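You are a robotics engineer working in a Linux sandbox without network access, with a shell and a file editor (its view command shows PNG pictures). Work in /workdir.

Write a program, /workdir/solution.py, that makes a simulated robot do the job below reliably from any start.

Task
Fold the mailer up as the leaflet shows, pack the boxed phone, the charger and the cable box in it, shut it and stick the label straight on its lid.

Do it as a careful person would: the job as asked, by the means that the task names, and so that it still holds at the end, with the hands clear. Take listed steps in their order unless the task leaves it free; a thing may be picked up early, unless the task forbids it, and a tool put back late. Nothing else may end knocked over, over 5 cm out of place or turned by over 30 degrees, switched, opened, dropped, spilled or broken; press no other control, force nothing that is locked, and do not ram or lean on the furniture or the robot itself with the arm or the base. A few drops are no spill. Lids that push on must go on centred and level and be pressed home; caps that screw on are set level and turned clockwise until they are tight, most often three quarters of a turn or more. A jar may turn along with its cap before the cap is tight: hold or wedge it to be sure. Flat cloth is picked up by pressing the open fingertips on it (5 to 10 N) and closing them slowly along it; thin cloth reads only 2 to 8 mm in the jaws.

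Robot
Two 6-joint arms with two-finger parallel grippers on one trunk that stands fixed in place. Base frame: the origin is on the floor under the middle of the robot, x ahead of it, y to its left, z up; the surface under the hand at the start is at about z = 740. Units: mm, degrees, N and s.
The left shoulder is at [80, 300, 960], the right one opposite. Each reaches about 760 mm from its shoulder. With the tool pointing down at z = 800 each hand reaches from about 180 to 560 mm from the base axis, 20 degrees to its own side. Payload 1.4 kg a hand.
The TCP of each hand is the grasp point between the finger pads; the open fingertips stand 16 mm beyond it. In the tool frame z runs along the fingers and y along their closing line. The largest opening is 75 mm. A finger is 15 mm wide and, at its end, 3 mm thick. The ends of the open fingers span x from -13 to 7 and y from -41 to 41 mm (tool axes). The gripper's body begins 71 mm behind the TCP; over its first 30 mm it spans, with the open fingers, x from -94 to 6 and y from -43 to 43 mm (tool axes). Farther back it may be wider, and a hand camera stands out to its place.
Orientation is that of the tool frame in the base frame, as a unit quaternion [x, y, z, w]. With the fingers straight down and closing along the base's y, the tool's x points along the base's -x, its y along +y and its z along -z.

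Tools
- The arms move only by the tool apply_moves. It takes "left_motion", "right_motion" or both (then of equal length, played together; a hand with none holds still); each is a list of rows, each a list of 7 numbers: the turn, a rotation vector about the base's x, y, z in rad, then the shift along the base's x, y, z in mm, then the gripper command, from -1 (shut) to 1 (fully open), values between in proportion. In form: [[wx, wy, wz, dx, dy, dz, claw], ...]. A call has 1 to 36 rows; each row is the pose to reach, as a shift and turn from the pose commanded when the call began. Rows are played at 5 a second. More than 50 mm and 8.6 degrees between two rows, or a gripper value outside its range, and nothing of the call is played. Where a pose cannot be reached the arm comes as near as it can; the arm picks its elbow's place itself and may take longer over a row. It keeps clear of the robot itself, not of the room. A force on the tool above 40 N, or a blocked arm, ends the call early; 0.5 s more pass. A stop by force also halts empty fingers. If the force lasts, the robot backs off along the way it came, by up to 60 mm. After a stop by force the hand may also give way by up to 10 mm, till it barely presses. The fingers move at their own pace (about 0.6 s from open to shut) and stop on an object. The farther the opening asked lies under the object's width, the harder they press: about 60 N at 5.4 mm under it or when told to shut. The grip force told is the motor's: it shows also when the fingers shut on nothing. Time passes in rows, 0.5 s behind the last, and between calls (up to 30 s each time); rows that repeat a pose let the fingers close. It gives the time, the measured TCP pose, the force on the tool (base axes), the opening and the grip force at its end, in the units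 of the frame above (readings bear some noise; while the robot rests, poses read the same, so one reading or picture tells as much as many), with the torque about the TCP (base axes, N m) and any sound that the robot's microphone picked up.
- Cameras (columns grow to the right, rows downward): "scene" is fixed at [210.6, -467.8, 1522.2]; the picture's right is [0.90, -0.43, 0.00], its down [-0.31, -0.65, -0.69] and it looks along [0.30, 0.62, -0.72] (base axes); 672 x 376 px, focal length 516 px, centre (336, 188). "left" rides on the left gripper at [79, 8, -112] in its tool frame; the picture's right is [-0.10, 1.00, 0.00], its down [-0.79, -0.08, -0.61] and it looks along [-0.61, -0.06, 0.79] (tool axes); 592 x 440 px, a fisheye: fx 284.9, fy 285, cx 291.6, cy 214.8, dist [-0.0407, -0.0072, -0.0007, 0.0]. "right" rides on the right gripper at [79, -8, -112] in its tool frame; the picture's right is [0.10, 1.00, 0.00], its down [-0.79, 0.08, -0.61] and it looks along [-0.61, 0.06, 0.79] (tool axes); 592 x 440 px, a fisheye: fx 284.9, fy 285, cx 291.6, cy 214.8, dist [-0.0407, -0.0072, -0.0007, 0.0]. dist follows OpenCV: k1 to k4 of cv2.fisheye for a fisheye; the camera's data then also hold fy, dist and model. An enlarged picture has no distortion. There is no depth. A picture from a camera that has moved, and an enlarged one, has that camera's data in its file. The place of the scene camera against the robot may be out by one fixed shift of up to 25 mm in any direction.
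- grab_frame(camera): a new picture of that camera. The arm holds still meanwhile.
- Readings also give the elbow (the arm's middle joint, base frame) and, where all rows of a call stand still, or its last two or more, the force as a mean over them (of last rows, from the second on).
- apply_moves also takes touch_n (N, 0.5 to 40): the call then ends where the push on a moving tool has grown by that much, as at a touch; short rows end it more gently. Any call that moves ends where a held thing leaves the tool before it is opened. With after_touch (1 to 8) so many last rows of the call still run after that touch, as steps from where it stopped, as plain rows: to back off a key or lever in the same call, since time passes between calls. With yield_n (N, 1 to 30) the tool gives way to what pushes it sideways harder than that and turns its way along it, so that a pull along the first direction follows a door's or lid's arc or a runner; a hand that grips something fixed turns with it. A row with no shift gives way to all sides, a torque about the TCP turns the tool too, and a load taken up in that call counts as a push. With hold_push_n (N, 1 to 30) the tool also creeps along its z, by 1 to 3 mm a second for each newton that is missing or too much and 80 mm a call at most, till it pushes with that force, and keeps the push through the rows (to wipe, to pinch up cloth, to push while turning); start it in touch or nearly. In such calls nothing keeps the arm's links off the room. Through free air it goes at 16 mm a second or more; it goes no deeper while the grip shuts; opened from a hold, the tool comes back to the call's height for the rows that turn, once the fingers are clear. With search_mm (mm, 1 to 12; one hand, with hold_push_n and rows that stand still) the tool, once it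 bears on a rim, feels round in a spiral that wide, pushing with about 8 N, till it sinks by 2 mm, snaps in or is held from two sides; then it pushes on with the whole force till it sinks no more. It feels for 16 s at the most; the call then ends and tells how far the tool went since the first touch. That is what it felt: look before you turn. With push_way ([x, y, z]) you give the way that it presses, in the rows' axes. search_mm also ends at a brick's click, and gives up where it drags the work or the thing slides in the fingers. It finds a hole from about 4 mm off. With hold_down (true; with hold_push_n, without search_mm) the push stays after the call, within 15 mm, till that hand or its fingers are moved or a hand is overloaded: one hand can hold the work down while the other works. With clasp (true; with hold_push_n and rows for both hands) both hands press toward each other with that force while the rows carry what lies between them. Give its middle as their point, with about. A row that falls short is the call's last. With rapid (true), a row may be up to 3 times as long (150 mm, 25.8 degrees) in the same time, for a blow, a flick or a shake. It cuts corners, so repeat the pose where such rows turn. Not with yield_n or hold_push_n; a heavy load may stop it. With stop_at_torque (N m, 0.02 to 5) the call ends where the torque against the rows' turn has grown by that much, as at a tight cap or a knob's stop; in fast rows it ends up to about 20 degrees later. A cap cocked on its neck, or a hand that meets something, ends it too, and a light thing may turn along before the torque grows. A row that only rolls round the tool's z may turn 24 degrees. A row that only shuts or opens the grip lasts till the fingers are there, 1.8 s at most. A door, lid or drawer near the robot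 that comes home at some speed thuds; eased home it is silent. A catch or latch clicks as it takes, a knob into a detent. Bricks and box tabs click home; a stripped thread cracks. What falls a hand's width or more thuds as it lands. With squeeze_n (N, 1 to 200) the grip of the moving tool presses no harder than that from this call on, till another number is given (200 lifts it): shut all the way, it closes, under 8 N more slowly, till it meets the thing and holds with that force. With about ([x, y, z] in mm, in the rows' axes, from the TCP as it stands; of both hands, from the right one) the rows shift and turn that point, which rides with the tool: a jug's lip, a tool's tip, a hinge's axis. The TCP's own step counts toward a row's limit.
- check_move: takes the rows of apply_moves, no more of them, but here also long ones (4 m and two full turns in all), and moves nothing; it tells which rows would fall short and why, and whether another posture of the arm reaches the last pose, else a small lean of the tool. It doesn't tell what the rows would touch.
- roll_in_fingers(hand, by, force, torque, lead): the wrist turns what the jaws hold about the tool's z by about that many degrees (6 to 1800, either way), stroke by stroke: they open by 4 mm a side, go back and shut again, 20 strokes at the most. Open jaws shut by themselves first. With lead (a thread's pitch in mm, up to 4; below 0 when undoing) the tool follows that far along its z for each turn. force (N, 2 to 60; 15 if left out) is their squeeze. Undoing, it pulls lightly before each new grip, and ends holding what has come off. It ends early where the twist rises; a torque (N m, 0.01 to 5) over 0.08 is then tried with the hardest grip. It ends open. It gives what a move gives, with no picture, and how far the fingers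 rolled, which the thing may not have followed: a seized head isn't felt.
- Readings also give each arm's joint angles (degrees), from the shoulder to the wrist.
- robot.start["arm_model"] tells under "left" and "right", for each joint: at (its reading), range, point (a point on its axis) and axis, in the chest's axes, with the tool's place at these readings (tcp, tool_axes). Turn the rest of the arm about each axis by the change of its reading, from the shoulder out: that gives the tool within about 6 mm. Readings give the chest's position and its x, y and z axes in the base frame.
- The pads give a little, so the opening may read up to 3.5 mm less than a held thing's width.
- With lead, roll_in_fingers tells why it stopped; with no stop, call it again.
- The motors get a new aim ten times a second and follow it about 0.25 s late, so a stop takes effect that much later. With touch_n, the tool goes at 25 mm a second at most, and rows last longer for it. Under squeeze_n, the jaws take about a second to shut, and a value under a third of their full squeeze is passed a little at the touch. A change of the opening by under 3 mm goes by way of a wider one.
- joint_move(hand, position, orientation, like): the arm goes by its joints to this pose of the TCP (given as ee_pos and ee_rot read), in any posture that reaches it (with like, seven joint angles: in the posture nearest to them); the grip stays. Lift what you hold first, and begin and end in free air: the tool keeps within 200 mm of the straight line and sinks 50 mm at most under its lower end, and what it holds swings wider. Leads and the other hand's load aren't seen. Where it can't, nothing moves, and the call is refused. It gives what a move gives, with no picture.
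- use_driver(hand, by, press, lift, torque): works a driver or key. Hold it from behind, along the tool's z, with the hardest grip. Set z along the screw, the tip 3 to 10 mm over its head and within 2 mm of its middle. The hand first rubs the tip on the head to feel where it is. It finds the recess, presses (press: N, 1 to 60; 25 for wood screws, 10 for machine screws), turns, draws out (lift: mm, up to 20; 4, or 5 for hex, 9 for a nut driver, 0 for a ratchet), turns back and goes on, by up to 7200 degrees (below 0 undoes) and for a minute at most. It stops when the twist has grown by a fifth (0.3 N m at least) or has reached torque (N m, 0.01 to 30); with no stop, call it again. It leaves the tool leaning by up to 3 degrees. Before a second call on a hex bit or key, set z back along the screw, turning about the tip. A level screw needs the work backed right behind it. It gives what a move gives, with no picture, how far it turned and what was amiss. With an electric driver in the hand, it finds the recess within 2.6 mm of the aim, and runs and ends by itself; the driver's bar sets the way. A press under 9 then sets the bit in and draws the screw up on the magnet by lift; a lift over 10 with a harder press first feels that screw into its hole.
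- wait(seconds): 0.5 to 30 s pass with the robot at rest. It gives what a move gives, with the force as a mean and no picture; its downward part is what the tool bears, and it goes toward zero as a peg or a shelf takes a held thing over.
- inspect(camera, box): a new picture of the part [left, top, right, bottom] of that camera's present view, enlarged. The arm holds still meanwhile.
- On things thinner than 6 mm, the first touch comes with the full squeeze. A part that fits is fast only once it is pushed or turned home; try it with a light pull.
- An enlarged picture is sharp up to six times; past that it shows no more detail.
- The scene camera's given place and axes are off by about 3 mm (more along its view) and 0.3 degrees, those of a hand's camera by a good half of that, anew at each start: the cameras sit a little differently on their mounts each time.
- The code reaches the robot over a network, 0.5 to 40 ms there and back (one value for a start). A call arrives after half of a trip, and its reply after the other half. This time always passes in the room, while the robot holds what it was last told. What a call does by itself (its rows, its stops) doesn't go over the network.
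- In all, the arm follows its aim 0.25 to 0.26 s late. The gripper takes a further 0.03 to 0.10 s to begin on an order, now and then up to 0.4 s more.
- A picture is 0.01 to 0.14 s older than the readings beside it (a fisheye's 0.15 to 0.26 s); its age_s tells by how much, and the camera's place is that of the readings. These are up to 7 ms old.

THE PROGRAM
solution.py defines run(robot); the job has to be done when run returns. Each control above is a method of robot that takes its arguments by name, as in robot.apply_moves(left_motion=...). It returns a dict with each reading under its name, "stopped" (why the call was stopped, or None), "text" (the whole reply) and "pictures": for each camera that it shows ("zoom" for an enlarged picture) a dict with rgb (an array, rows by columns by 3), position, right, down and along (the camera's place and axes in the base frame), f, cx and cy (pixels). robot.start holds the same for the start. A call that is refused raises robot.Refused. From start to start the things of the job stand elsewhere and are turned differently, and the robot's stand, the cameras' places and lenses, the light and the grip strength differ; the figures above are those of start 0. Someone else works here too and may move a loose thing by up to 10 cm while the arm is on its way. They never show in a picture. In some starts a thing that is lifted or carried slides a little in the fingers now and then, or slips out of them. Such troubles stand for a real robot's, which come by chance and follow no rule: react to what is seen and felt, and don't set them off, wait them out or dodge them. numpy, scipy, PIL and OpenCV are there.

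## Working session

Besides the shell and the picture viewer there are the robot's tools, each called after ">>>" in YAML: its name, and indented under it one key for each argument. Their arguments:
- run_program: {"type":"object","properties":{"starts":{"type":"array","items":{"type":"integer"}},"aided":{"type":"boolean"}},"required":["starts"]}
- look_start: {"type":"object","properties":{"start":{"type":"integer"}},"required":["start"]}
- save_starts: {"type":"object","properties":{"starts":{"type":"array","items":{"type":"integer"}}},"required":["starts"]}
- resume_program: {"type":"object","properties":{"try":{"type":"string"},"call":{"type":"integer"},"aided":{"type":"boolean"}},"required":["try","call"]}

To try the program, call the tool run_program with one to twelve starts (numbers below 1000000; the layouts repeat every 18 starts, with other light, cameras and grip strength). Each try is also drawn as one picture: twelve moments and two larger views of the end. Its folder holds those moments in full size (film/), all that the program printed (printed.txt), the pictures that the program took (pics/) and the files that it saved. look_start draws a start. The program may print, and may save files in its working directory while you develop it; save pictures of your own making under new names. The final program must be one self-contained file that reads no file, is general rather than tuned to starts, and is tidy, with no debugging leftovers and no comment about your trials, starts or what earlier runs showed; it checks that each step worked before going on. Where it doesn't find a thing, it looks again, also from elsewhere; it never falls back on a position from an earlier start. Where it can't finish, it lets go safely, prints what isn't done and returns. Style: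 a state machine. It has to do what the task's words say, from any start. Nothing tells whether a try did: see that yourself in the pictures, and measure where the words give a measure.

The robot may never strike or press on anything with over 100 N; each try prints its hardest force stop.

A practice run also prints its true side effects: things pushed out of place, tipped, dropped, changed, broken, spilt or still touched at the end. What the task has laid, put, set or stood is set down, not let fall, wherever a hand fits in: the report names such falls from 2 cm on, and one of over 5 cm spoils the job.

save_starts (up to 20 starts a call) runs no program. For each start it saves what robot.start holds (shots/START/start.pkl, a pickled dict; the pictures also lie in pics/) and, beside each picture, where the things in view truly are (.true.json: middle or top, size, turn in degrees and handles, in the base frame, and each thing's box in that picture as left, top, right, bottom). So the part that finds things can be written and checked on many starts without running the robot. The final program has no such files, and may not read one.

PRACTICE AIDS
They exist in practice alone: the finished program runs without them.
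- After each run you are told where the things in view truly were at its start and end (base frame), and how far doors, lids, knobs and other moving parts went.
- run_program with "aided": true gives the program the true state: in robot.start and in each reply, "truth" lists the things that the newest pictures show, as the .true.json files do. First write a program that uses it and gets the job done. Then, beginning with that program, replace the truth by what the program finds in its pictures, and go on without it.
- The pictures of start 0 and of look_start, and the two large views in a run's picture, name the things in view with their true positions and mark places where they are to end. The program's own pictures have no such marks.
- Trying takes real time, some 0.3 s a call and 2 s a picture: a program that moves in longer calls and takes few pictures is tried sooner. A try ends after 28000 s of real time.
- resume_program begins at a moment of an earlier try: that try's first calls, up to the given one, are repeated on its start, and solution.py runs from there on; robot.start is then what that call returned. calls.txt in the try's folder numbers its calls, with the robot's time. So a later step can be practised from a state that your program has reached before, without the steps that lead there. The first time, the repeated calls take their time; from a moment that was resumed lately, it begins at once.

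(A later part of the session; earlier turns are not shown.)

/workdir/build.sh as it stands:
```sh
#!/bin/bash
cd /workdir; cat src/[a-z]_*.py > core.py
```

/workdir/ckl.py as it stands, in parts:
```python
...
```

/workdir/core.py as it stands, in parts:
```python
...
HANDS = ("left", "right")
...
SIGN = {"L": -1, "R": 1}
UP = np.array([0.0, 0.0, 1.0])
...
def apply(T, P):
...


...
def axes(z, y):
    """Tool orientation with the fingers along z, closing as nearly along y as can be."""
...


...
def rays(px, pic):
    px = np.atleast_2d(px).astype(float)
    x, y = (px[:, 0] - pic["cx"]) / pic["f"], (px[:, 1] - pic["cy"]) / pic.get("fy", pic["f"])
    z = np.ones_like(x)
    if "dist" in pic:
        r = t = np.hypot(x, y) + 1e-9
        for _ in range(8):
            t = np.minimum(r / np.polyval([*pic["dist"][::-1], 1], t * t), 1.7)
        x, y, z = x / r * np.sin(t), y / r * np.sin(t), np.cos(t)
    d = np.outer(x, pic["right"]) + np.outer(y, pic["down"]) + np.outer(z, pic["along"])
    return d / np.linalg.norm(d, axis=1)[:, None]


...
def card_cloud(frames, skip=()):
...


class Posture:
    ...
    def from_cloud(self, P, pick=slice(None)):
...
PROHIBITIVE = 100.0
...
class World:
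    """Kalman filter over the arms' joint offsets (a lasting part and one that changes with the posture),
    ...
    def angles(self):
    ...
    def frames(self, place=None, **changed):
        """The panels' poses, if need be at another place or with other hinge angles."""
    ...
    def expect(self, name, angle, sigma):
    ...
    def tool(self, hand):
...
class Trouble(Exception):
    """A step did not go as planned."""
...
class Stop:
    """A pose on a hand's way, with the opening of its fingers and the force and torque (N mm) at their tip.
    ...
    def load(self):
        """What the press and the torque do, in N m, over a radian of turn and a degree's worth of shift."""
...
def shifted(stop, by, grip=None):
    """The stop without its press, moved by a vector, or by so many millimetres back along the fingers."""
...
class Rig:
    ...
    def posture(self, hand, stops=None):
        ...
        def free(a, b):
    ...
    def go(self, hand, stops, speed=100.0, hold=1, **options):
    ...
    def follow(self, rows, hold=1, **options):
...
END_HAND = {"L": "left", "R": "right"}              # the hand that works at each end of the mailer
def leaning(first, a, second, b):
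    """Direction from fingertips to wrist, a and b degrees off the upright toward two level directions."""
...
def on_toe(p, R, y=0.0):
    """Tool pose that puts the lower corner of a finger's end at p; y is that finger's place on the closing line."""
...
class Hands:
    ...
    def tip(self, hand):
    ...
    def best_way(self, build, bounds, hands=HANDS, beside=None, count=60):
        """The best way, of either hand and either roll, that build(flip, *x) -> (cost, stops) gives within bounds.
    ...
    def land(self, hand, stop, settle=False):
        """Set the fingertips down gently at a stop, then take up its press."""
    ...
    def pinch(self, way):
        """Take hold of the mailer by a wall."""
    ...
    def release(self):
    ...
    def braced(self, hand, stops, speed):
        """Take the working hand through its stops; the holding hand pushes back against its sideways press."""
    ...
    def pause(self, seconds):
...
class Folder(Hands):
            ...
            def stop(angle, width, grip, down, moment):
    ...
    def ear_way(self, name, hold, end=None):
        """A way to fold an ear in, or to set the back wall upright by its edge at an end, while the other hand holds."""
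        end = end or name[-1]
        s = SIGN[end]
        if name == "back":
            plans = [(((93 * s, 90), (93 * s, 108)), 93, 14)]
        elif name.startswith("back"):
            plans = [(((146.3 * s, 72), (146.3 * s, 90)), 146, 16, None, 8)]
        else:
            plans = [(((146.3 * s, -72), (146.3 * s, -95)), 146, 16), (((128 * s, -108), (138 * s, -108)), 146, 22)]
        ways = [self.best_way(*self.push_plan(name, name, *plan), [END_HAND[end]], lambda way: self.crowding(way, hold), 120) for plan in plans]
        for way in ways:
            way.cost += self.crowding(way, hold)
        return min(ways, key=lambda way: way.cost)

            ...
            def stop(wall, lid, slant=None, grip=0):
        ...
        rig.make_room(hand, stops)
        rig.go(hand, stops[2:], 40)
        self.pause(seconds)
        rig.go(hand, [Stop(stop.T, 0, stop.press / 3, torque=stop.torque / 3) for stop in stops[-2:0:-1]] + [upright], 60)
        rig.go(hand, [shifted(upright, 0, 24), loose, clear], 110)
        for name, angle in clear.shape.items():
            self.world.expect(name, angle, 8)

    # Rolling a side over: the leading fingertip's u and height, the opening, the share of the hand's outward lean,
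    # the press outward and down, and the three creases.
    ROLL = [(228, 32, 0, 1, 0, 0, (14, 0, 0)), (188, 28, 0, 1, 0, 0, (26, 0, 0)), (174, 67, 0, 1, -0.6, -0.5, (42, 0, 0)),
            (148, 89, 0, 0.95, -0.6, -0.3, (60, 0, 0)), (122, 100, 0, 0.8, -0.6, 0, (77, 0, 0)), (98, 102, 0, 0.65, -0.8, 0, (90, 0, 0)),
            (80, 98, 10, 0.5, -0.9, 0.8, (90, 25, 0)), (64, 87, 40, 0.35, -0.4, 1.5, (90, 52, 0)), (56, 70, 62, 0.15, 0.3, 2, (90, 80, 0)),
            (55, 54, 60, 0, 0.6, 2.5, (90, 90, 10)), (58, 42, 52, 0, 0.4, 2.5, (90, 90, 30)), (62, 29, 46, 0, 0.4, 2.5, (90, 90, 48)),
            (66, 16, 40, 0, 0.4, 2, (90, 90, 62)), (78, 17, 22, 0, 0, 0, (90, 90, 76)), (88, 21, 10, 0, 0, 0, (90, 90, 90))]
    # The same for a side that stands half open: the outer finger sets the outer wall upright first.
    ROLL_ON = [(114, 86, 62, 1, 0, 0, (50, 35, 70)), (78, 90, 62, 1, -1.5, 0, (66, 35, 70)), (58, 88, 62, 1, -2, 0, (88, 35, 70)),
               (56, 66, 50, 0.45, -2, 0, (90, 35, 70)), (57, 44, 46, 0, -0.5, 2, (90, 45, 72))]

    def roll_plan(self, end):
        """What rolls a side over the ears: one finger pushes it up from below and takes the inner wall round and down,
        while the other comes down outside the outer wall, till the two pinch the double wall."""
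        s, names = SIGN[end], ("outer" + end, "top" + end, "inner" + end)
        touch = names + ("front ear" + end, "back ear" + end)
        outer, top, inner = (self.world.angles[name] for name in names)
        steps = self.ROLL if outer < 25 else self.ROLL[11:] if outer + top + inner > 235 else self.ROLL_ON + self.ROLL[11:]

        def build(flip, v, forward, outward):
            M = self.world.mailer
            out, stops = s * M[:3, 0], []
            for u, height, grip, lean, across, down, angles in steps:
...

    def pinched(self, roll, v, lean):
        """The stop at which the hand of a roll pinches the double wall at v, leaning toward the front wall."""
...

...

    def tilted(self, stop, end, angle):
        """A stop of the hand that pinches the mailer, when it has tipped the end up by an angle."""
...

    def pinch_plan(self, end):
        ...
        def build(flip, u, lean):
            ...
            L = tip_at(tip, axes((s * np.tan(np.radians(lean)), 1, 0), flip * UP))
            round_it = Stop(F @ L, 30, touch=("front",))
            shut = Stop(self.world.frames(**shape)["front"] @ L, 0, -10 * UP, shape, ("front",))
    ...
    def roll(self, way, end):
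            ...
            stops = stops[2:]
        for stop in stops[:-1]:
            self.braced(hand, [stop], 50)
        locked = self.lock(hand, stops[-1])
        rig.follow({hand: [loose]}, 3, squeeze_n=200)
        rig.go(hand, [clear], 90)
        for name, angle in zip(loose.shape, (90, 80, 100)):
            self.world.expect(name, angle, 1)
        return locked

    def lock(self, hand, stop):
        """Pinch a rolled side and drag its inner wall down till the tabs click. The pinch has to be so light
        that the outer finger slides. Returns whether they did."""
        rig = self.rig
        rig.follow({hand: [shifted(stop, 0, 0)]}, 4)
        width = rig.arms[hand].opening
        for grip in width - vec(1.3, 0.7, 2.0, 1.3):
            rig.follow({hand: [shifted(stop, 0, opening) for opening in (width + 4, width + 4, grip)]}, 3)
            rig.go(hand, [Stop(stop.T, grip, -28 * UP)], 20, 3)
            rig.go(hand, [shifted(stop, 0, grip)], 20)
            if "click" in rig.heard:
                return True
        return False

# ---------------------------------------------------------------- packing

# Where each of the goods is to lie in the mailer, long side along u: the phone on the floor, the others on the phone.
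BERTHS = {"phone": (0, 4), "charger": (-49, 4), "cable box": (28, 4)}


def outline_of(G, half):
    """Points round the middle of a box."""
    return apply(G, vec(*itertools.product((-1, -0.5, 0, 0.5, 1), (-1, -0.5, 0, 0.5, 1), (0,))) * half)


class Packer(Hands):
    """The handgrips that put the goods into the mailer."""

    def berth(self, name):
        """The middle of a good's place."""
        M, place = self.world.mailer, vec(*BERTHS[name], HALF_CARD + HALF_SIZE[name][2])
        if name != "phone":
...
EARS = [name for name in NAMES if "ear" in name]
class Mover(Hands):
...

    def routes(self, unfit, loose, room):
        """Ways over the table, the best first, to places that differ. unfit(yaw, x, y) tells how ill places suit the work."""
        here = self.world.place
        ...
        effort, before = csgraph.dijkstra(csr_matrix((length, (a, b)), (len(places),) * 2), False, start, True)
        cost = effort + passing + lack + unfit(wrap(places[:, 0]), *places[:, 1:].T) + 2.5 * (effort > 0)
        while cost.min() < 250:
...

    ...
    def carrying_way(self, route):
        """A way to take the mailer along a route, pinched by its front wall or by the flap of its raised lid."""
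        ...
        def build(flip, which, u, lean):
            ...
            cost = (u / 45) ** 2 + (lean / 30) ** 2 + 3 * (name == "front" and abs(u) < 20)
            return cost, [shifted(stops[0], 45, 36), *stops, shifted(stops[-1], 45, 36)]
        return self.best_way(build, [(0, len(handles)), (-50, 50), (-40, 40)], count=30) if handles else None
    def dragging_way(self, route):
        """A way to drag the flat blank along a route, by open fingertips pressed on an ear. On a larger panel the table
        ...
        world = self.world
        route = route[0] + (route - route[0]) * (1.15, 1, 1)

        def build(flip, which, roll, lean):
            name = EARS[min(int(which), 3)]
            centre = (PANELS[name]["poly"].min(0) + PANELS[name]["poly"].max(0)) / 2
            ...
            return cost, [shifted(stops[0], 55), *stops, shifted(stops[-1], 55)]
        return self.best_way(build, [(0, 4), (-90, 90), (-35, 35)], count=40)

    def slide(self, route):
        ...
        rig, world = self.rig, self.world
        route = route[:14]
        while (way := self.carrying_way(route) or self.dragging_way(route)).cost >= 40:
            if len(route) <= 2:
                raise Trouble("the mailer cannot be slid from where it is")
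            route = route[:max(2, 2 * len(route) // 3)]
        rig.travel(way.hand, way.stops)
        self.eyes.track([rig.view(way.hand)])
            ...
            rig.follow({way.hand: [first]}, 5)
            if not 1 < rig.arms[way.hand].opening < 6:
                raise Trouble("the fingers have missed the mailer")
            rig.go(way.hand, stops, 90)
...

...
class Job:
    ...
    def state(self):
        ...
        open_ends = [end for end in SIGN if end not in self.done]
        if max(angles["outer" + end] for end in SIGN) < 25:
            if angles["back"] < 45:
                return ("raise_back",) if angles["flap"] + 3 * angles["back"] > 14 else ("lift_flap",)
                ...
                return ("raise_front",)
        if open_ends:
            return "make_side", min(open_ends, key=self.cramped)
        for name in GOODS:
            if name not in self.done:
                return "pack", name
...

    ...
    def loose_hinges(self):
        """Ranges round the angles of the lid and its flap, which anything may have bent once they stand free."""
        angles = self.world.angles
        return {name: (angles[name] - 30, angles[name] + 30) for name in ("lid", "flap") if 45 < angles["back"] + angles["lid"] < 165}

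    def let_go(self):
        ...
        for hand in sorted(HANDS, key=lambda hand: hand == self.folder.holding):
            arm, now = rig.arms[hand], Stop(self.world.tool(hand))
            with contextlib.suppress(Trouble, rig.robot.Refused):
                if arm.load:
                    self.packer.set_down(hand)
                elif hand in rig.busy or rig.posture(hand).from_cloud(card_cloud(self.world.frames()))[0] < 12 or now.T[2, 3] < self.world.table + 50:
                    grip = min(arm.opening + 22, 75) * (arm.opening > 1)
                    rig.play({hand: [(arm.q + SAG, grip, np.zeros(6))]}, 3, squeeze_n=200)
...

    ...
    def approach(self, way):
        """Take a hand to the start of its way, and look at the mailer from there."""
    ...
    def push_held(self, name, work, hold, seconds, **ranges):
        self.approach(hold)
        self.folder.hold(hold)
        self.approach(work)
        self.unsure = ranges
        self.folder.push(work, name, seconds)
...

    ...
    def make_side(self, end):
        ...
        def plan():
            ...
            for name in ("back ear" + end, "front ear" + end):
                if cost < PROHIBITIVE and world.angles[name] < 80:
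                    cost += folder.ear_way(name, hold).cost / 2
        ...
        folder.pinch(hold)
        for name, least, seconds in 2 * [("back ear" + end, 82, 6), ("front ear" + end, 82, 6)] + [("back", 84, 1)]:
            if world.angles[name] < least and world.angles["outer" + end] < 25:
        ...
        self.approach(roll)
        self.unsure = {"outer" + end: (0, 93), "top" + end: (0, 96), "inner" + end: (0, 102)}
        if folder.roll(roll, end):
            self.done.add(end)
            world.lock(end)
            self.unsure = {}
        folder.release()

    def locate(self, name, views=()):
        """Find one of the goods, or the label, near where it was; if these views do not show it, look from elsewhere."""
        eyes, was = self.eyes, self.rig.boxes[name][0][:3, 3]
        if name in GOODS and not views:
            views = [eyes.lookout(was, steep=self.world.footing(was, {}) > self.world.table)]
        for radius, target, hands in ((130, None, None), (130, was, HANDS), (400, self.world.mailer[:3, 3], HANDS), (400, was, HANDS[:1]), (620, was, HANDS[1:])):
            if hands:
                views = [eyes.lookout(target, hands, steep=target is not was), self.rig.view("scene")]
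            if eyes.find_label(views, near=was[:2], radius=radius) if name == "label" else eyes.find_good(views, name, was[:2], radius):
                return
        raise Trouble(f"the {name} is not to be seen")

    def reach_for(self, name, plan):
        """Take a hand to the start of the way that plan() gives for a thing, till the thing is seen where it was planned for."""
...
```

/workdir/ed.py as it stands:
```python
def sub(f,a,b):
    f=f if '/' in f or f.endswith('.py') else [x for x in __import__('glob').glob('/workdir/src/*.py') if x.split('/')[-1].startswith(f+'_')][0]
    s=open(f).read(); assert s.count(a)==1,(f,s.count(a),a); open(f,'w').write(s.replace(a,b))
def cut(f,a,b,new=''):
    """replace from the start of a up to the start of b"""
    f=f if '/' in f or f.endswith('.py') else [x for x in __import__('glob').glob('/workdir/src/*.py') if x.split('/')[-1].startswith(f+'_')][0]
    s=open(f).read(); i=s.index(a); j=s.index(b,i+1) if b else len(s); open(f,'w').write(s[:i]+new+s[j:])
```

```bash
cd /workdir; export OMP_NUM_THREADS=1; cat > e2.py <<'E'
from ed import *
cut('g','    # Rolling a side over:','    def roll_plan(','''    # Rolling a side over: the leading fingertip's u and height, the opening, the share of the hand's outward lean,
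    # the press outward and down, and the three creases. The fingertip presses close to the top of the wall for a while,
    # so that the top crease is folded well before the inner one gives way.
    ROLL = [(228, 32, 0, 1, 0, 0, (14, 0, 0)), (188, 28, 0, 1, 0, 0, (26, 0, 0)), (174, 67, 0, 1, -0.6, -0.5, (42, 0, 0)),
            (148, 89, 0, 0.95, -0.6, -0.3, (60, 0, 0)), (122, 100, 0, 0.8, -0.6, 0, (77, 0, 0)), (98, 102, 0, 0.65, -0.8, 0, (90, 0, 0)),
            (80, 98, 10, 0.55, -0.9, 0.8, (90, 25, 0)), (64, 87, 42, 0.5, -0.4, 1.5, (90, 52, 0)), (60, 74, 56, 0.6, 0, 2.5, (90, 66, 0)),
            (70, 68, 37, 0.6, -0.5, 4, (90, 72, 0)), (77, 63, 25, 0.56, -0.5, 7, (90, 82, 5)), (77, 56, 25, 0.56, 0, 9, (90, 95, 10)),
            (76, 45, 24, 0.3, 0.8, 7, (90, 95, 40)), (72, 29, 29, 0, 1, 3.5, (90, 92, 60)), (69, 16, 33, 0, 0.4, 1.5, (90, 90, 66)),
            (78, 17, 22, 0, 0, 0, (90, 90, 76)), (88, 21, 10, 0, 0, 0, (90, 90, 90))]
    # The same for a side that stands half open: the outer finger sets the outer wall upright first.
    ROLL_ON = [(114, 88, 62, 1, 0, 0, (50, 50, 65)), (78, 90, 62, 1, -1.2, 0, (64, 50, 65)), (58, 88, 62, 1, -1.8, 0, (88, 50, 65)),
               (56, 66, 50, 0.45, -1.8, 0, (90, 50, 65)), (57, 44, 46, 0, -1, 1, (90, 55, 65)), (62, 29, 41, 0, 0, 2, (90, 70, 68))]

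''')
sub('g',"steps = self.ROLL if outer < 25 else self.ROLL[11:] if outer + top + inner > 235 else self.ROLL_ON + self.ROLL[11:]","steps = self.ROLL if self.world.angles[names[0]] < 25 else self.ROLL_ON + self.ROLL[-3:]")
sub('g',"        outer, top, inner = (self.world.angles[name] for name in names)\n","")
cut('g','    def pinched(','    def tilted(','')
cut('g','        for stop in stops[:-1]:\n            self.braced(hand, [stop], 50)',None,'''        for stop in stops[:-1]:
            self.braced(hand, [stop], 50)
            if stop.press[2] < -8:
                self.pause(3)
        locked = self.lock(hand, stops[-1])
        rig.follow({hand: [loose]}, 3, squeeze_n=200)
        rig.go(hand, [clear], 90)
        for name, angle in zip(loose.shape, (70, 60, 80)):
            self.world.expect(name, angle, 8)
        return locked

    def lock(self, hand, stop):
        """Pinch a rolled side and drag its inner wall down till the tabs click. The pinch has to be just so light
        that the outer finger slides. Returns whether they did."""
        rig, arm, squeeze = self.rig, self.rig.arms[hand], 26.0
        for _ in range(3):
            rig.follow({hand: [shifted(stop, 0, 0)]}, 6, squeeze_n=squeeze)
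            if "click" in rig.heard or not 6 < arm.opening < 13:
                break
            before = self.tip(hand)[2]
            rig.go(hand, [Stop(stop.T, 0, -33 * UP)], 20, 3)
            squeeze += 4 if before - self.tip(hand)[2] > 7 else -5
            rig.go(hand, [shifted(stop, 0, 0)], 20)
            if "click" in rig.heard:
                break
            rig.follow({hand: [shifted(stop, 0, 12), shifted(stop, 2, 12)]}, 2)
        return "click" in rig.heard

    def seat_way(self, end):
        """A way to press on a side whose tabs have only just caught, with the end of the fingers across its inner edge."""
        s = SIGN[end]

        def build(flip, v, inward, forward):
            M = self.world.mailer
            T = on_toe(apply(M, (s * 84.5, v, 62)), axes(-leaning(-s * M[:3, 0], inward, -M[:3, 1], forward), flip * M[:3, 1]))
            down = Stop(T, 0, -28 * UP, touch=[name + end for name in ("outer", "top", "inner", "front ear", "back ear")])
            return ((inward - 12) / 6) ** 2 + (forward / 20) ** 2 + (v / 25) ** 2, [shifted(down, 45), down]
        return self.best_way(build, [(-35, 10), (5, 22), (-10, 20)], HANDS, None, 30)

    def seat(self, way):
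        rig, (above, down) = self.rig, way.build()
        rig.heard = ""
        self.land(way.hand, down, settle=True)
        self.pause(1)
        rig.go(way.hand, [shifted(down, 0), above], 80)
        return "click" in rig.heard
''')
sub('g','146, 16, None, 8)]','142, 16, None, 8)]')
sub('g','-95)), 146, 16), (((128 * s, -108), (138 * s, -108)), 146, 22)]','-95)), 143, 16), (((128 * s, -108), (138 * s, -108)), 143, 22)]')
sub('g','round_it = Stop(F @ L, 30, touch=("front",))','round_it = Stop(F @ L, 54, touch=("front",))')
sub('z','''        if max(angles["outer" + end] for end in SIGN) < 25:
''','''        if max(angles["outer" + end] for end in SIGN) < 25 and max(angles[name] for name in EARS) < 45:
''')
sub('z','''        if open_ends:
            return "make_side", min(open_ends, key=self.cramped)
''','''        if open_ends:
            end = min(open_ends, key=self.cramped)
            return "seat_side" if angles["outer" + end] > 78 else "make_side", end
''')
sub('z','''2 * [("back ear" + end, 82, 6), ("front ear" + end, 82, 6)] + [("back", 84, 1)]:''','''2 * [("back ear" + end, 77, 6), ("front ear" + end, 77, 6)] + [("back", 85, 1)]:''')
sub('z','''            if cost < PROHIBITIVE and world.angles[name] < 80:''','''            if cost < PROHIBITIVE and world.angles[name] < 77:''')
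sub('z','''        self.approach(hold)
        folder.pinch(hold)
        for name, least''','''        self.approach(hold)
        self.unsure = {"front": (45, 96)}
        folder.pinch(hold)
        for name, least''')
sub('z','''        if folder.roll(roll, end):
            self.done.add(end)
            world.lock(end)
            self.unsure = {}
        folder.release()
''','''        if folder.roll(roll, end):
            self.locked(end)
        folder.release()

    def seat_side(self, end):
        """Press home a side that stays up without having clicked. One that stays up through a second press is home."""
        way = self.folder.seat_way(end)
        if way.cost >= PROHIBITIVE:
            raise Trouble("the side is out of reach")
        self.approach(way)
        self.unsure = {"outer" + end: (42, 93), "top" + end: (30, 96), "inner" + end: (57, 111)}
        if self.folder.seat(way) or self.tries["seat_side", end] > 1:
            self.locked(end)

    def locked(self, end):
        self.done.add(end)
        self.world.lock(end)
        self.unsure = {}
''')
sub('z','''"inner" + end: (0, 102)}''','''"inner" + end: (0, 111)}''')
sub('z','''                elif hand in rig.busy or rig.posture(hand).from_cloud(card_cloud(self.world.frames()))[0] < 12 or now.T[2, 3] < self.world.table + 50:
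''','''                elif hand in rig.busy or arm.squeeze > 3 and arm.opening > 1 or now.T[2, 3] < self.world.table + 50 or near:
''')
sub('z','''            arm, now = rig.arms[hand], Stop(self.world.tool(hand))
''','''            arm, now = rig.arms[hand], Stop(self.world.tool(hand))
            near = rig.posture(hand).from_cloud(card_cloud(self.world.frames()))[0] < 20
''')
sub('z','''        for _ in range(8):
            here, found = world.place, []
            for route in itertools.islice(self.mover.routes(unfit, loose, room), 7):''','''        for slides in range(8):
            here, found = world.place, []
            for route in itertools.islice(self.mover.routes(unfit, loose, room, 5 + 3 * slides), 7):''')
sub('k','''    def routes(self, unfit, loose, room):
        """Ways over the table, the best first, to places that differ. unfit(yaw, x, y) tells how ill places suit the work."""''','''    def routes(self, unfit, loose, room, bother):
        """Ways over the table, the best first, to places that differ. unfit(yaw, x, y) tells how ill places suit the work,
        bother what it costs to move at all."""''')
sub('k','+ 2.5 * (effort > 0)','+ bother * (effort > 0)')
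sub('k','''        route = route[:14]
        while (way := self.carrying_way(route) or self.dragging_way(route)).cost >= 40:
            if len(route) <= 2:
                raise Trouble("the mailer cannot be slid from where it is")
            route = route[:max(2, 2 * len(route) // 3)]
''','''        options = [(plan, part) for plan in (self.carrying_way, self.dragging_way) for part in (14, 9, 6, 4, 2) if part < 1.5 * len(route)]
        for most, (plan, part) in itertools.product((40, PROHIBITIVE), options):
            if (way := plan(route[:part])) and way.cost < most:
                break
        else:
            raise Trouble("the mailer cannot be slid from where it is")
        route = route[:part]
''')
sub('k','''        def build(flip, which, roll, lean):
            name = EARS[min(int(which), 3)]''','''        ears = [name for name in EARS if world.frames()[name][2, 2] > 0.99]

        def build(flip, which, roll, lean):
            name = ears[min(int(which), len(ears) - 1)]''')
sub('k','''        route = route[0] + (route - route[0]) * (1.15, 1, 1)

''','''        route = route[0] + (route - route[0]) * (1.15, 1, 1)
''')
sub('k','return self.best_way(build, [(0, 4), (-90, 90), (-35, 35)], count=40)','return self.best_way(build, [(0, len(ears)), (-90, 90), (-35, 35)], count=40) if ears else None')
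sub('k','[shifted(stops[0], 45, 36), *stops, shifted(stops[-1], 45, 36)]','[shifted(stops[0], 45, 50), *stops, shifted(stops[-1], 45, 36)]')
sub('k','''            if not 1 < rig.arms[way.hand].opening < 6:
                raise''','''            if not 1 < rig.arms[way.hand].opening < 6:
                raise''')
sub('z','''        return {name: (angles[name] - 30, angles[name] + 30) for name in ("lid", "flap") if 45 < angles["back"] + angles["lid"] < 165}''','''        names = ["lid", "flap"] * (45 < angles["back"] + angles["lid"] < 165) + ["front"] * (angles["front"] > 45 and not self.done & set(SIGN))
        return {name: (angles[name] - 30, angles[name] + 30) for name in names}''')
sub('z','"""Ranges round the angles of the lid and its flap, which anything may have bent once they stand free."""','"""Ranges round the angles of the lid, its flap and the front wall, which anything may have bent while they stand free."""')
E
python e2.py; ./build.sh; cat t_job.py | head -40; (time python t_job.py "[10]" ) 2>&1 | tail -32 | cut -c1-150
```

```text
"""kinematic run of the whole state machine on layouts: python t_job.py 0,1,2 [last state]"""
from fake import *
import sys,traceback
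ROOMS=pickle.load(open('rooms.pkl','rb'))
def sim_job(n):
    job=fake_job(n); rig=job.rig; w=job.world; e=job.eyes; flat=card_cloud(w.frames())
    e.table_edges=(flat[:,0].min()+8,max(rig.boxes[g][0][1,3] for g in GOODS)+50)
    if n in ROOMS: _,boxes,rig.clutter,e.table_edges=ROOMS[n]; rig.boxes['leaflet']=boxes['leaflet']
    else: rig.boxes['leaflet']=pose(vec(flat[:,0].max()+35,0,740),turn([0,-50,0]))@pose((190,0,-30)),vec(190,210,30)
    job.done.add('survey'); e.track=lambda *a,**k:None; rig.view=rig.close_up=lambda *a,**k:1; rig.settle=lambda *a,**k:0; rig.take=lambda r:None
    rig.robot.r.wait=lambda **k:{'text':'','stopped':None}; e.find_good=e.find_label=lambda *a,**k:True; e.held_label=lambda v,L:L; e.held_good=lambda v,n,G:G; e.gauge_height=lambda *a:0; e.spot=lambda *a,**k:job.labeller.place(1)
    take=job.packer.take
    def tk(way,name):
        rig.width=2*HALF_SIZE[name][0]; take(way,name); rig.width=0
    job.packer.take=tk
    def send(rows,options):
        rig.rows=getattr(rig,'rows',0)+len(rows)+2.5
        for h,(c,g,way) in rows[-1].items():
            a=rig.arms[h]; a.command,a.grip,a.way,a.opening,a.squeeze=c,g,way,max(g,3*(h in rig.busy or g==0 and a.opening>2),getattr(rig,'width',0),2*a.load[1][0] if a.load else 0),10
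            a.q=(a.solve(rig.goal[h].T)-w.offset(h)+LASH*way) if rig.goal[h] else c-SAG-FRICTION*way; a.reading=a.forward(a.q)
        rig.heard='click'
    rig.send=send
    for h in sorted(HANDS,key=lambda h:SIDE[h]*w.tool(h)[1,3]): rig.park(h)
    return job
def one(n):
    sys.stdout=open('/dev/null','w')
    job=sim_job(n); w=job.world; out=[f'{n}:{w.place.astype(int)}']; real=job.step; slide=job.mover.slide; T0=time.process_time()
    if os.environ.get('FOLDED'):
        w.x[30:33]=-90,380,np.clip(w.place[2],-60,60); job.done|={'L','R'}
        for k,v in dict(front=88,back=88,lid=-15,flap=9).items(): w.expect(k,v,1)
        for e in SIGN:
            for k,v in (('outer',90),('top',80),('inner',100),('front ear',88),('back ear',88)): w.expect(k+e,v,1)
    def sl(route):
        slide(route); m=job.mover; P=card_cloud(w.frames()); P=P[P[:,2]<770]
        out.append(f'>{np.array([wrap(w.place[0]),*w.place[1:]]).astype(int)}'+''.join(f'!{g[:3]}' for g in GOODS if g not in job.done and any(box_distance(apply(inverse(job.rig.boxes[g][0]),card_cloud(w.frames(place=tuple(p)))),0,job.rig.boxes[g][1]).min()<1 for p in route[:14])))
    job.mover.slide=sl
    def step(*s):
        t=time.process_time(); job.now=s; getattr(job,s[0])(*s[1:]); s[0]=='look' or out.append(''.join(s)+f'({time.process_time()-t:.0f})')
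        if len(sys.argv)>2 and s[0]==sys.argv[2]: raise KeyboardInterrupt
    job.step=step
10:[-91 359 -2] >[-121 314 -2] lift_flap(7) raise_back(3) >[-91 389 -2] lift_front(3) crimp_back(2) raise_front(3) make_sideR(15) make_sideL(14) packp

real	1m14.806s
user	1m13.240s
sys	0m1.694s
```

```bash
cd /workdir; export OMP_NUM_THREADS=1; cat > t6.py <<'E'
from ckl import *
from core import *
job=load('090_start5',185); rig=job.rig; f=job.folder; w=job.world
for n in EARS: w.x[World.HINGE[n]]=88
for place in [(-90,380,0),(-90,430,-50),(-90,340,0)]:
  w.x[30:33]=place
  for end in 'RL':
    hand=END_HAND[end]; out=[]
    for a in ((0,0,0),(52,50,65)):
        for n,v in zip(('outer','top','inner'),a): w.x[World.HINGE[n+end]]=v
        roll=f.best_way(*f.roll_plan(end),[hand]); out.append(round(roll.cost))
    for n,v in zip(('outer','top','inner'),(90,70,110)): w.x[World.HINGE[n+end]]=v
    s=f.seat_way(end); out.append((s.hand,round(s.cost)))
    for n in ('outer','top','inner'): w.x[World.HINGE[n+end]]=0
    print(place,end,out)
E
python t6.py & (python t_job.py "[6,13]" 2>&1 | tail -12 | cut -c1-420); wait; cat solution.py
```

```text
(-90, 380, 0) R [0, 0, ('right', 0)]
(-90, 380, 0) L [4, 0, ('left', 0)]
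(-90, 430, -50) R [12, 1, ('right', 0)]
(-90, 430, -50) L [0, 0, ('right', 0)]
(-90, 340, 0) R [1, 0, ('right', 0)]
(-90, 340, 0) L [2, 0, ('right', 0)]
6:[-87 362 18] >[-57 332 33] lift_flap(7) raise_back(3) >[-87 377 33] lift_front(3) crimp_back(2) raise_front(9) make_sideL(15) >[-87 377 63] make_sideR(25) packphone(1) packphone(0) packcharger(1) packcharger(2) packcharger(0) packcable box(1) packcable box(0) fold_wingL(3) fold_wingR(3) shut(2) stick_label(8) smooth_label(3) cpu93
13:[-123 465 -72] >[-163 480 -57] lift_flap(8) raise_back(3) >[-93 390 -42] lift_front(3) crimp_back(2) raise_front(3) make_sideL(19) make_sideR(17) packphone(1) packphone(0) packcharger(1) packcharger(1) packcharger(0) packcable box(1) packcable box(0) fold_wingL(3) fold_wingR(3) shut(3) stick_label(5) smooth_label(2) cpu81
import sys; sys.path.insert(0,'/workdir')
from dbg import *
def run(robot):
    drive(robot,5,again=5,most=1450)
```

```bash
cd /workdir; sed -i 's/drive(robot,5,again=5,most=1450)/drive(robot,4,again=4,most=1350)/' solution.py
```

```text
(no output)
```

>>> run_program:
  starts: [0,1,3,5,6,9,10,11,13,15,16,17]
  aided: true

```text
start 0: the program ran to its end; ended at 1331 s after 675 calls; force stops 0; side effects: none; picture: runs/091_start0/film.png
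truly, at the start (base frame, mm): mailer middle [318.0, 59.0, 741.0], turned -88.0 degrees; boxed phone middle [319.0, 342.0, 750.0], turned -90.0 degrees; mailer inside top [322.0, 60.0, 743.0], turned -88.0 degrees; charger middle [631.0, 272.0, 753.0], turned 29.0 degrees; cable box middle [474.0, 275.0, 749.0], turned -125.0 degrees; label middle [472.0, -153.0, 815.0], turned -117.0 degrees; mailer right front ear middle [236.0, -61.0, 741.0], turned to -0.0 degrees (shut 90.0, open 0.0); mailer front wall middle [231.0, 57.0, 741.0], turned to 0.0 degrees (shut 90.0, open 0.0); mailer left inner wall middle [313.0, 250.0, 741.0], turned to 0.0 degrees (shut 90.0, open 0.0); mailer right outer wall middle [322.0, -67.0, 741.0], turned to -0.0 degrees (shut 90.0, open 0.0); mailer left wall top middle [313.0, 218.0, 741.0], turned to 0.0 degrees (shut 90.0, open 0.0); mailer right wall top middle [323.0, -99.0, 741.0], turned to 0.0 degrees (shut 90.0, open 0.0); mailer left back ear middle [400.0, 180.0, 741.0], turned to 0.0 degrees (shut 90.0, open 0.0); mailer left outer wall middle [314.0, 185.0, 741.0], turned to -0.0 degrees (shut 90.0, open 0.0); mailer right inner wall middle [324.0, -132.0, 741.0], turned to 0.0 degrees (shut 90.0, open 0.0); mailer right back ear middle [407.0, -56.0, 741.0], turned to 0.0 degrees (shut 90.0, open 0.0)
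truly, at the end (base frame, mm): mailer middle [342.0, 88.0, 741.0], turned -87.0 degrees; boxed phone middle [346.0, 90.0, 753.0], turned -177.0 degrees; charger middle [350.0, 134.0, 776.0], turned 3.0 degrees; label middle [472.0, -153.0, 815.0], turned -117.0 degrees; mailer right wall top middle [347.0, -5.0, 801.0], turned to 80.3 degrees (shut 90.0, open 0.0); mailer right inner wall middle [347.0, -1.0, 773.0], turned to 98.9 degrees (shut 90.0, open 0.0); mailer right lid wing middle [343.0, 2.0, 812.0], turned to 88.1 degrees (shut 90.0, open 0.0); mailer right outer wall middle [347.0, -8.0, 771.0], turned to 89.6 degrees (shut 90.0, open 0.0); mailer back wall middle [399.0, 91.0, 771.0], turned to 91.3 degrees (shut 90.0, open 0.0); mailer left lid wing middle [334.0, 173.0, 812.0], turned to 88.1 degrees (shut 90.0, open 0.0); mailer left wall top middle [338.0, 181.0, 801.0], turned to 80.5 degrees (shut 90.0, open 0.0); mailer lid middle [351.0, 88.0, 830.0], turned to 57.2 degrees (shut 90.0, open 0.0); mailer left inner wall middle [338.0, 177.0, 773.0], turned to 98.7 degrees (shut 90.0, open 0.0); mailer left outer wall middle [337.0, 184.0, 771.0], turned to 89.6 degrees (shut 90.0, open 0.0); mailer tuck flap middle [280.0, 85.0, 847.0], turned to 57.7 degrees (shut 90.0, open 0.0); mailer front wall middle [284.0, 85.0, 771.0], turned to 88.7 degrees (shut 90.0, open 0.0)
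truly, parts that move: mailer right front ear turns from 90 (shut) to 0 (open) degrees: -0 at the start, -9.4 to 144.9 on the way, 89.5 at the end; mailer front wall turns from 90 (shut) to 0 (open) degrees: 0 at the start, 0 to 140.9 on the way, 88.7 at the end; mailer left inner wall turns from 90 (shut) to 0 (open) degrees: 0 at the start, 0 to 111.2 on the way, 98.7 at the end; mailer right outer wall turns from 90 (shut) to 0 (open) degrees: -0 at the start, -0 to 90.4 on the way, 89.6 at the end; mailer left wall top turns from 90 (shut) to 0 (open) degrees: 0 at the start, 0 to 98.8 on the way, 80.5 at the end; mailer right wall top turns from 90 (shut) to 0 (open) degrees: 0 at the start, 0 to 98.6 on the way, 80.3 at the end; mailer left back ear turns from 90 (shut) to 0 (open) degrees: 0 at the start, -9.8 to 149.2 on the way, 89.5 at the end; mailer left outer wall turns from 90 (shut) to 0 (open) degrees: -0 at the start, -0 to 90.4 on the way, 89.6 at the end
shut: front=89 wingL=88 back=91 wingR=88 lid=57 flap=57 m-87

start 1: the program ran to its end; ended at 987 s after 458 calls; force stops 0; side effects: none; picture: runs/091_start1/film.png
truly, at the start (base frame, mm): mailer middle [510.0, -60.0, 741.0], turned 84.0 degrees; boxed phone middle [361.0, 300.0, 750.0], turned -83.0 degrees; mailer inside top [506.0, -60.0, 743.0], turned 84.0 degrees; charger middle [532.0, 231.0, 753.0], turned -24.0 degrees; cable box middle [327.0, 186.0, 749.0], turned 89.0 degrees; label middle [448.0, -365.0, 815.0], turned -105.0 degrees; mailer left lid wing middle [326.0, -147.0, 741.0], turned to 0.0 degrees (shut 90.0, open 0.0); mailer right lid wing middle [350.0, 65.0, 741.0], turned to 0.0 degrees (shut 90.0, open 0.0); mailer lid middle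 [339.0, -41.0, 741.0], turned to -0.0 degrees (shut 90.0, open 0.0); mailer left back ear middle [411.0, -168.0, 741.0], turned to 0.0 degrees (shut 90.0, open 0.0); mailer tuck flap middle [257.0, -32.0, 741.0], turned to -0.0 degrees (shut 90.0, open 0.0); mailer back wall middle [423.0, -50.0, 741.0], turned to -0.0 degrees (shut 90.0, open 0.0); mailer right back ear middle [438.0, 67.0, 741.0], turned to 0.0 degrees (shut 90.0, open 0.0); mailer left outer wall middle [496.0, -185.0, 741.0], turned to -0.0 degrees (shut 90.0, open 0.0); mailer left wall top middle [492.0, -218.0, 741.0], turned to 0.0 degrees (shut 90.0, open 0.0); mailer left inner wall middle [488.0, -250.0, 741.0], turned to 0.0 degrees (shut 90.0, open 0.0)
truly, at the end (base frame, mm): mailer middle [386.0, -62.0, 741.0], turned -87.0 degrees; boxed phone middle [361.0, 300.0, 750.0], turned -83.0 degrees; mailer inside top [390.0, -62.0, 743.0], turned -87.0 degrees; cable box middle [327.0, 187.0, 749.0], turned 90.0 degrees; label middle [448.0, -365.0, 815.0], turned -105.0 degrees; mailer left front ear middle [316.0, 52.0, 770.0], turned to -12.5 degrees (shut 90.0, open 0.0); mailer right lid wing middle [482.0, -164.0, 851.0], turned to 0.0 degrees (shut 90.0, open 0.0); mailer right inner wall middle [392.0, -166.0, 803.0], turned to 69.8 degrees (shut 90.0, open 0.0); mailer front wall middle [328.0, -65.0, 771.0], turned to 88.4 degrees (shut 90.0, open 0.0); mailer right wall top middle [394.0, -194.0, 791.0], turned to 41.6 degrees (shut 90.0, open 0.0); mailer left outer wall middle [380.0, 64.0, 742.0], turned to 0.5 degrees (shut 90.0, open 0.0); mailer right back ear middle [428.0, -154.0, 773.0], turned to 87.5 degrees (shut 90.0, open 0.0); mailer right outer wall middle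 [393.0, -177.0, 765.0], turned to 51.9 degrees (shut 90.0, open 0.0); mailer right front ear middle [359.0, -157.0, 770.0], turned to 88.4 degrees (shut 90.0, open 0.0); mailer left wall top middle [378.0, 97.0, 742.0], turned to 1.0 degrees (shut 90.0, open 0.0); mailer lid middle [476.0, -57.0, 851.0], turned to -17.2 degrees (shut 90.0, open 0.0)
truly, parts that move: mailer left lid wing turns from 90 (shut) to 0 (open) degrees: 0 at the start, 0 to 0.2 on the way, 0.2 at the end; mailer right lid wing turns from 90 (shut) to 0 (open) degrees: 0 at the start, 0 to 0.2 on the way, 0 at the end; mailer lid turns from 90 (shut) to 0 (open) degrees: -0 at the start, -39.7 to 14.4 on the way, -17.2 at the end; mailer left back ear turns from 90 (shut) to 0 (open) degrees: 0 at the start, -28.8 to 0.1 on the way, -11.3 at the end; mailer tuck flap turns from 90 (shut) to 0 (open) degrees: -0 at the start, -0 to 56.1 on the way, 11.1 at the end; mailer back wall turns from 90 (shut) to 0 (open) degrees: -0 at the start, -0 to 148.6 on the way, 82 at the end; mailer right back ear turns from 90 (shut) to 0 (open) degrees: 0 at the start, -12.5 to 151.9 on the way, 87.5 at the end; mailer left outer wall turns from 90 (shut) to 0 (open) degrees: -0 at the start, -0 to 7.4 on the way, 0.5 at the end
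make_side R: lid=-17 beL=-11 flap=11 back=82 beR=88 innerL=2

start 3: the program ran to its end; ended at 637 s after 333 calls; force stops 1, the hardest at 41 N; side effects: none; picture: runs/091_start3/film.png
truly, at the start (base frame, mm): mailer middle [318.0, 62.0, 741.0], turned -132.0 degrees; boxed phone middle [343.0, 277.0, 750.0], turned -75.0 degrees; mailer inside top [321.0, 60.0, 743.0], turned -132.0 degrees; charger middle [567.0, 153.0, 753.0], turned 17.0 degrees; cable box middle [552.0, 239.0, 749.0], turned 54.0 degrees; label middle [305.0, -404.0, 815.0], turned -71.0 degrees; mailer right back ear middle [302.0, -83.0, 741.0], turned to 0.0 degrees (shut 90.0, open 0.0); mailer right lid wing middle [374.0, -133.0, 741.0], turned to 0.0 degrees (shut 90.0, open 0.0); mailer right outer wall middle [233.0, -31.0, 741.0], turned to -0.0 degrees (shut 90.0, open 0.0); mailer right wall top middle [211.0, -55.0, 741.0], turned to 0.0 degrees (shut 90.0, open 0.0); mailer back wall middle [383.0, 4.0, 741.0], turned to -0.0 degrees (shut 90.0, open 0.0); mailer right inner wall middle [189.0, -79.0, 741.0], turned to 0.0 degrees (shut 90.0, open 0.0); mailer lid middle [446.0, -54.0, 741.0], turned to -0.0 degrees (shut 90.0, open 0.0); mailer left front ear middle [334.0, 208.0, 741.0], turned to -0.0 degrees (shut 90.0, open 0.0); mailer tuck flap middle [506.0, -109.0, 741.0], turned to -0.0 degrees (shut 90.0, open 0.0); mailer right front ear middle [175.0, 33.0, 741.0], turned to -0.0 degrees (shut 90.0, open 0.0)
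truly, at the end (base frame, mm): mailer middle [402.0, 29.0, 741.0], turned -91.0 degrees; boxed phone middle [342.0, 280.0, 750.0], turned -75.0 degrees; mailer inside top [406.0, 29.0, 743.0], turned -91.0 degrees; charger middle [567.0, 153.0, 753.0], turned 17.0 degrees; cable box middle [552.0, 239.0, 749.0], turned 54.0 degrees; label middle [305.0, -404.0, 815.0], turned -71.0 degrees; mailer left front ear middle [345.0, 149.0, 770.0], turned to -0.4 degrees (shut 90.0, open 0.0); mailer front wall middle [342.0, 30.0, 771.0], turned to 84.7 degrees (shut 90.0, open 0.0); mailer right wall top middle [399.0, -103.0, 791.0], turned to 45.6 degrees (shut 90.0, open 0.0); mailer right inner wall middle [400.0, -75.0, 803.0], turned to 66.6 degrees (shut 90.0, open 0.0); mailer left outer wall middle [405.0, 155.0, 742.0], turned to 0.2 degrees (shut 90.0, open 0.0); mailer right lid wing middle [492.0, -80.0, 851.0], turned to 0.2 degrees (shut 90.0, open 0.0); mailer left wall top middle [406.0, 188.0, 742.0], turned to 1.0 degrees (shut 90.0, open 0.0); mailer right outer wall middle [400.0, -86.0, 765.0], turned to 51.9 degrees (shut 90.0, open 0.0); mailer left back ear middle [468.0, 146.0, 769.0], turned to -0.9 degrees (shut 90.0, open 0.0); mailer right front ear middle [365.0, -64.0, 772.0], turned to 87.2 degrees (shut 90.0, open 0.0)
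truly, parts that move: mailer right back ear turns from 90 (shut) to 0 (open) degrees: 0 at the start, -11.8 to 149.7 on the way, 84.7 at the end; mailer right lid wing turns from 90 (shut) to 0 (open) degrees: 0 at the start, 0 to 0.2 on the way, 0.2 at the end; mailer right outer wall turns from 90 (shut) to 0 (open) degrees: -0 at the start, -0.5 to 91 on the way, 51.9 at the end; mailer right wall top turns from 90 (shut) to 0 (open) degrees: 0 at the start, 0 to 88.8 on the way, 45.6 at the end; mailer back wall turns from 90 (shut) to 0 (open) degrees: -0 at the start, -0.1 to 141.8 on the way, 79.3 at the end; mailer right inner wall turns from 90 (shut) to 0 (open) degrees: 0 at the start, 0 to 121.3 on the way, 66.6 at the end; mailer lid turns from 90 (shut) to 0 (open) degrees: -0 at the start, -31.8 to 14.1 on the way, -13.2 at the end; mailer left front ear turns from 90 (shut) to 0 (open) degrees: -0 at the start, -13.4 to 1 on the way, -0.4 at the end
make_side R: beR=85 outerR=52 topR=46 back=79 innerR=67 lid=

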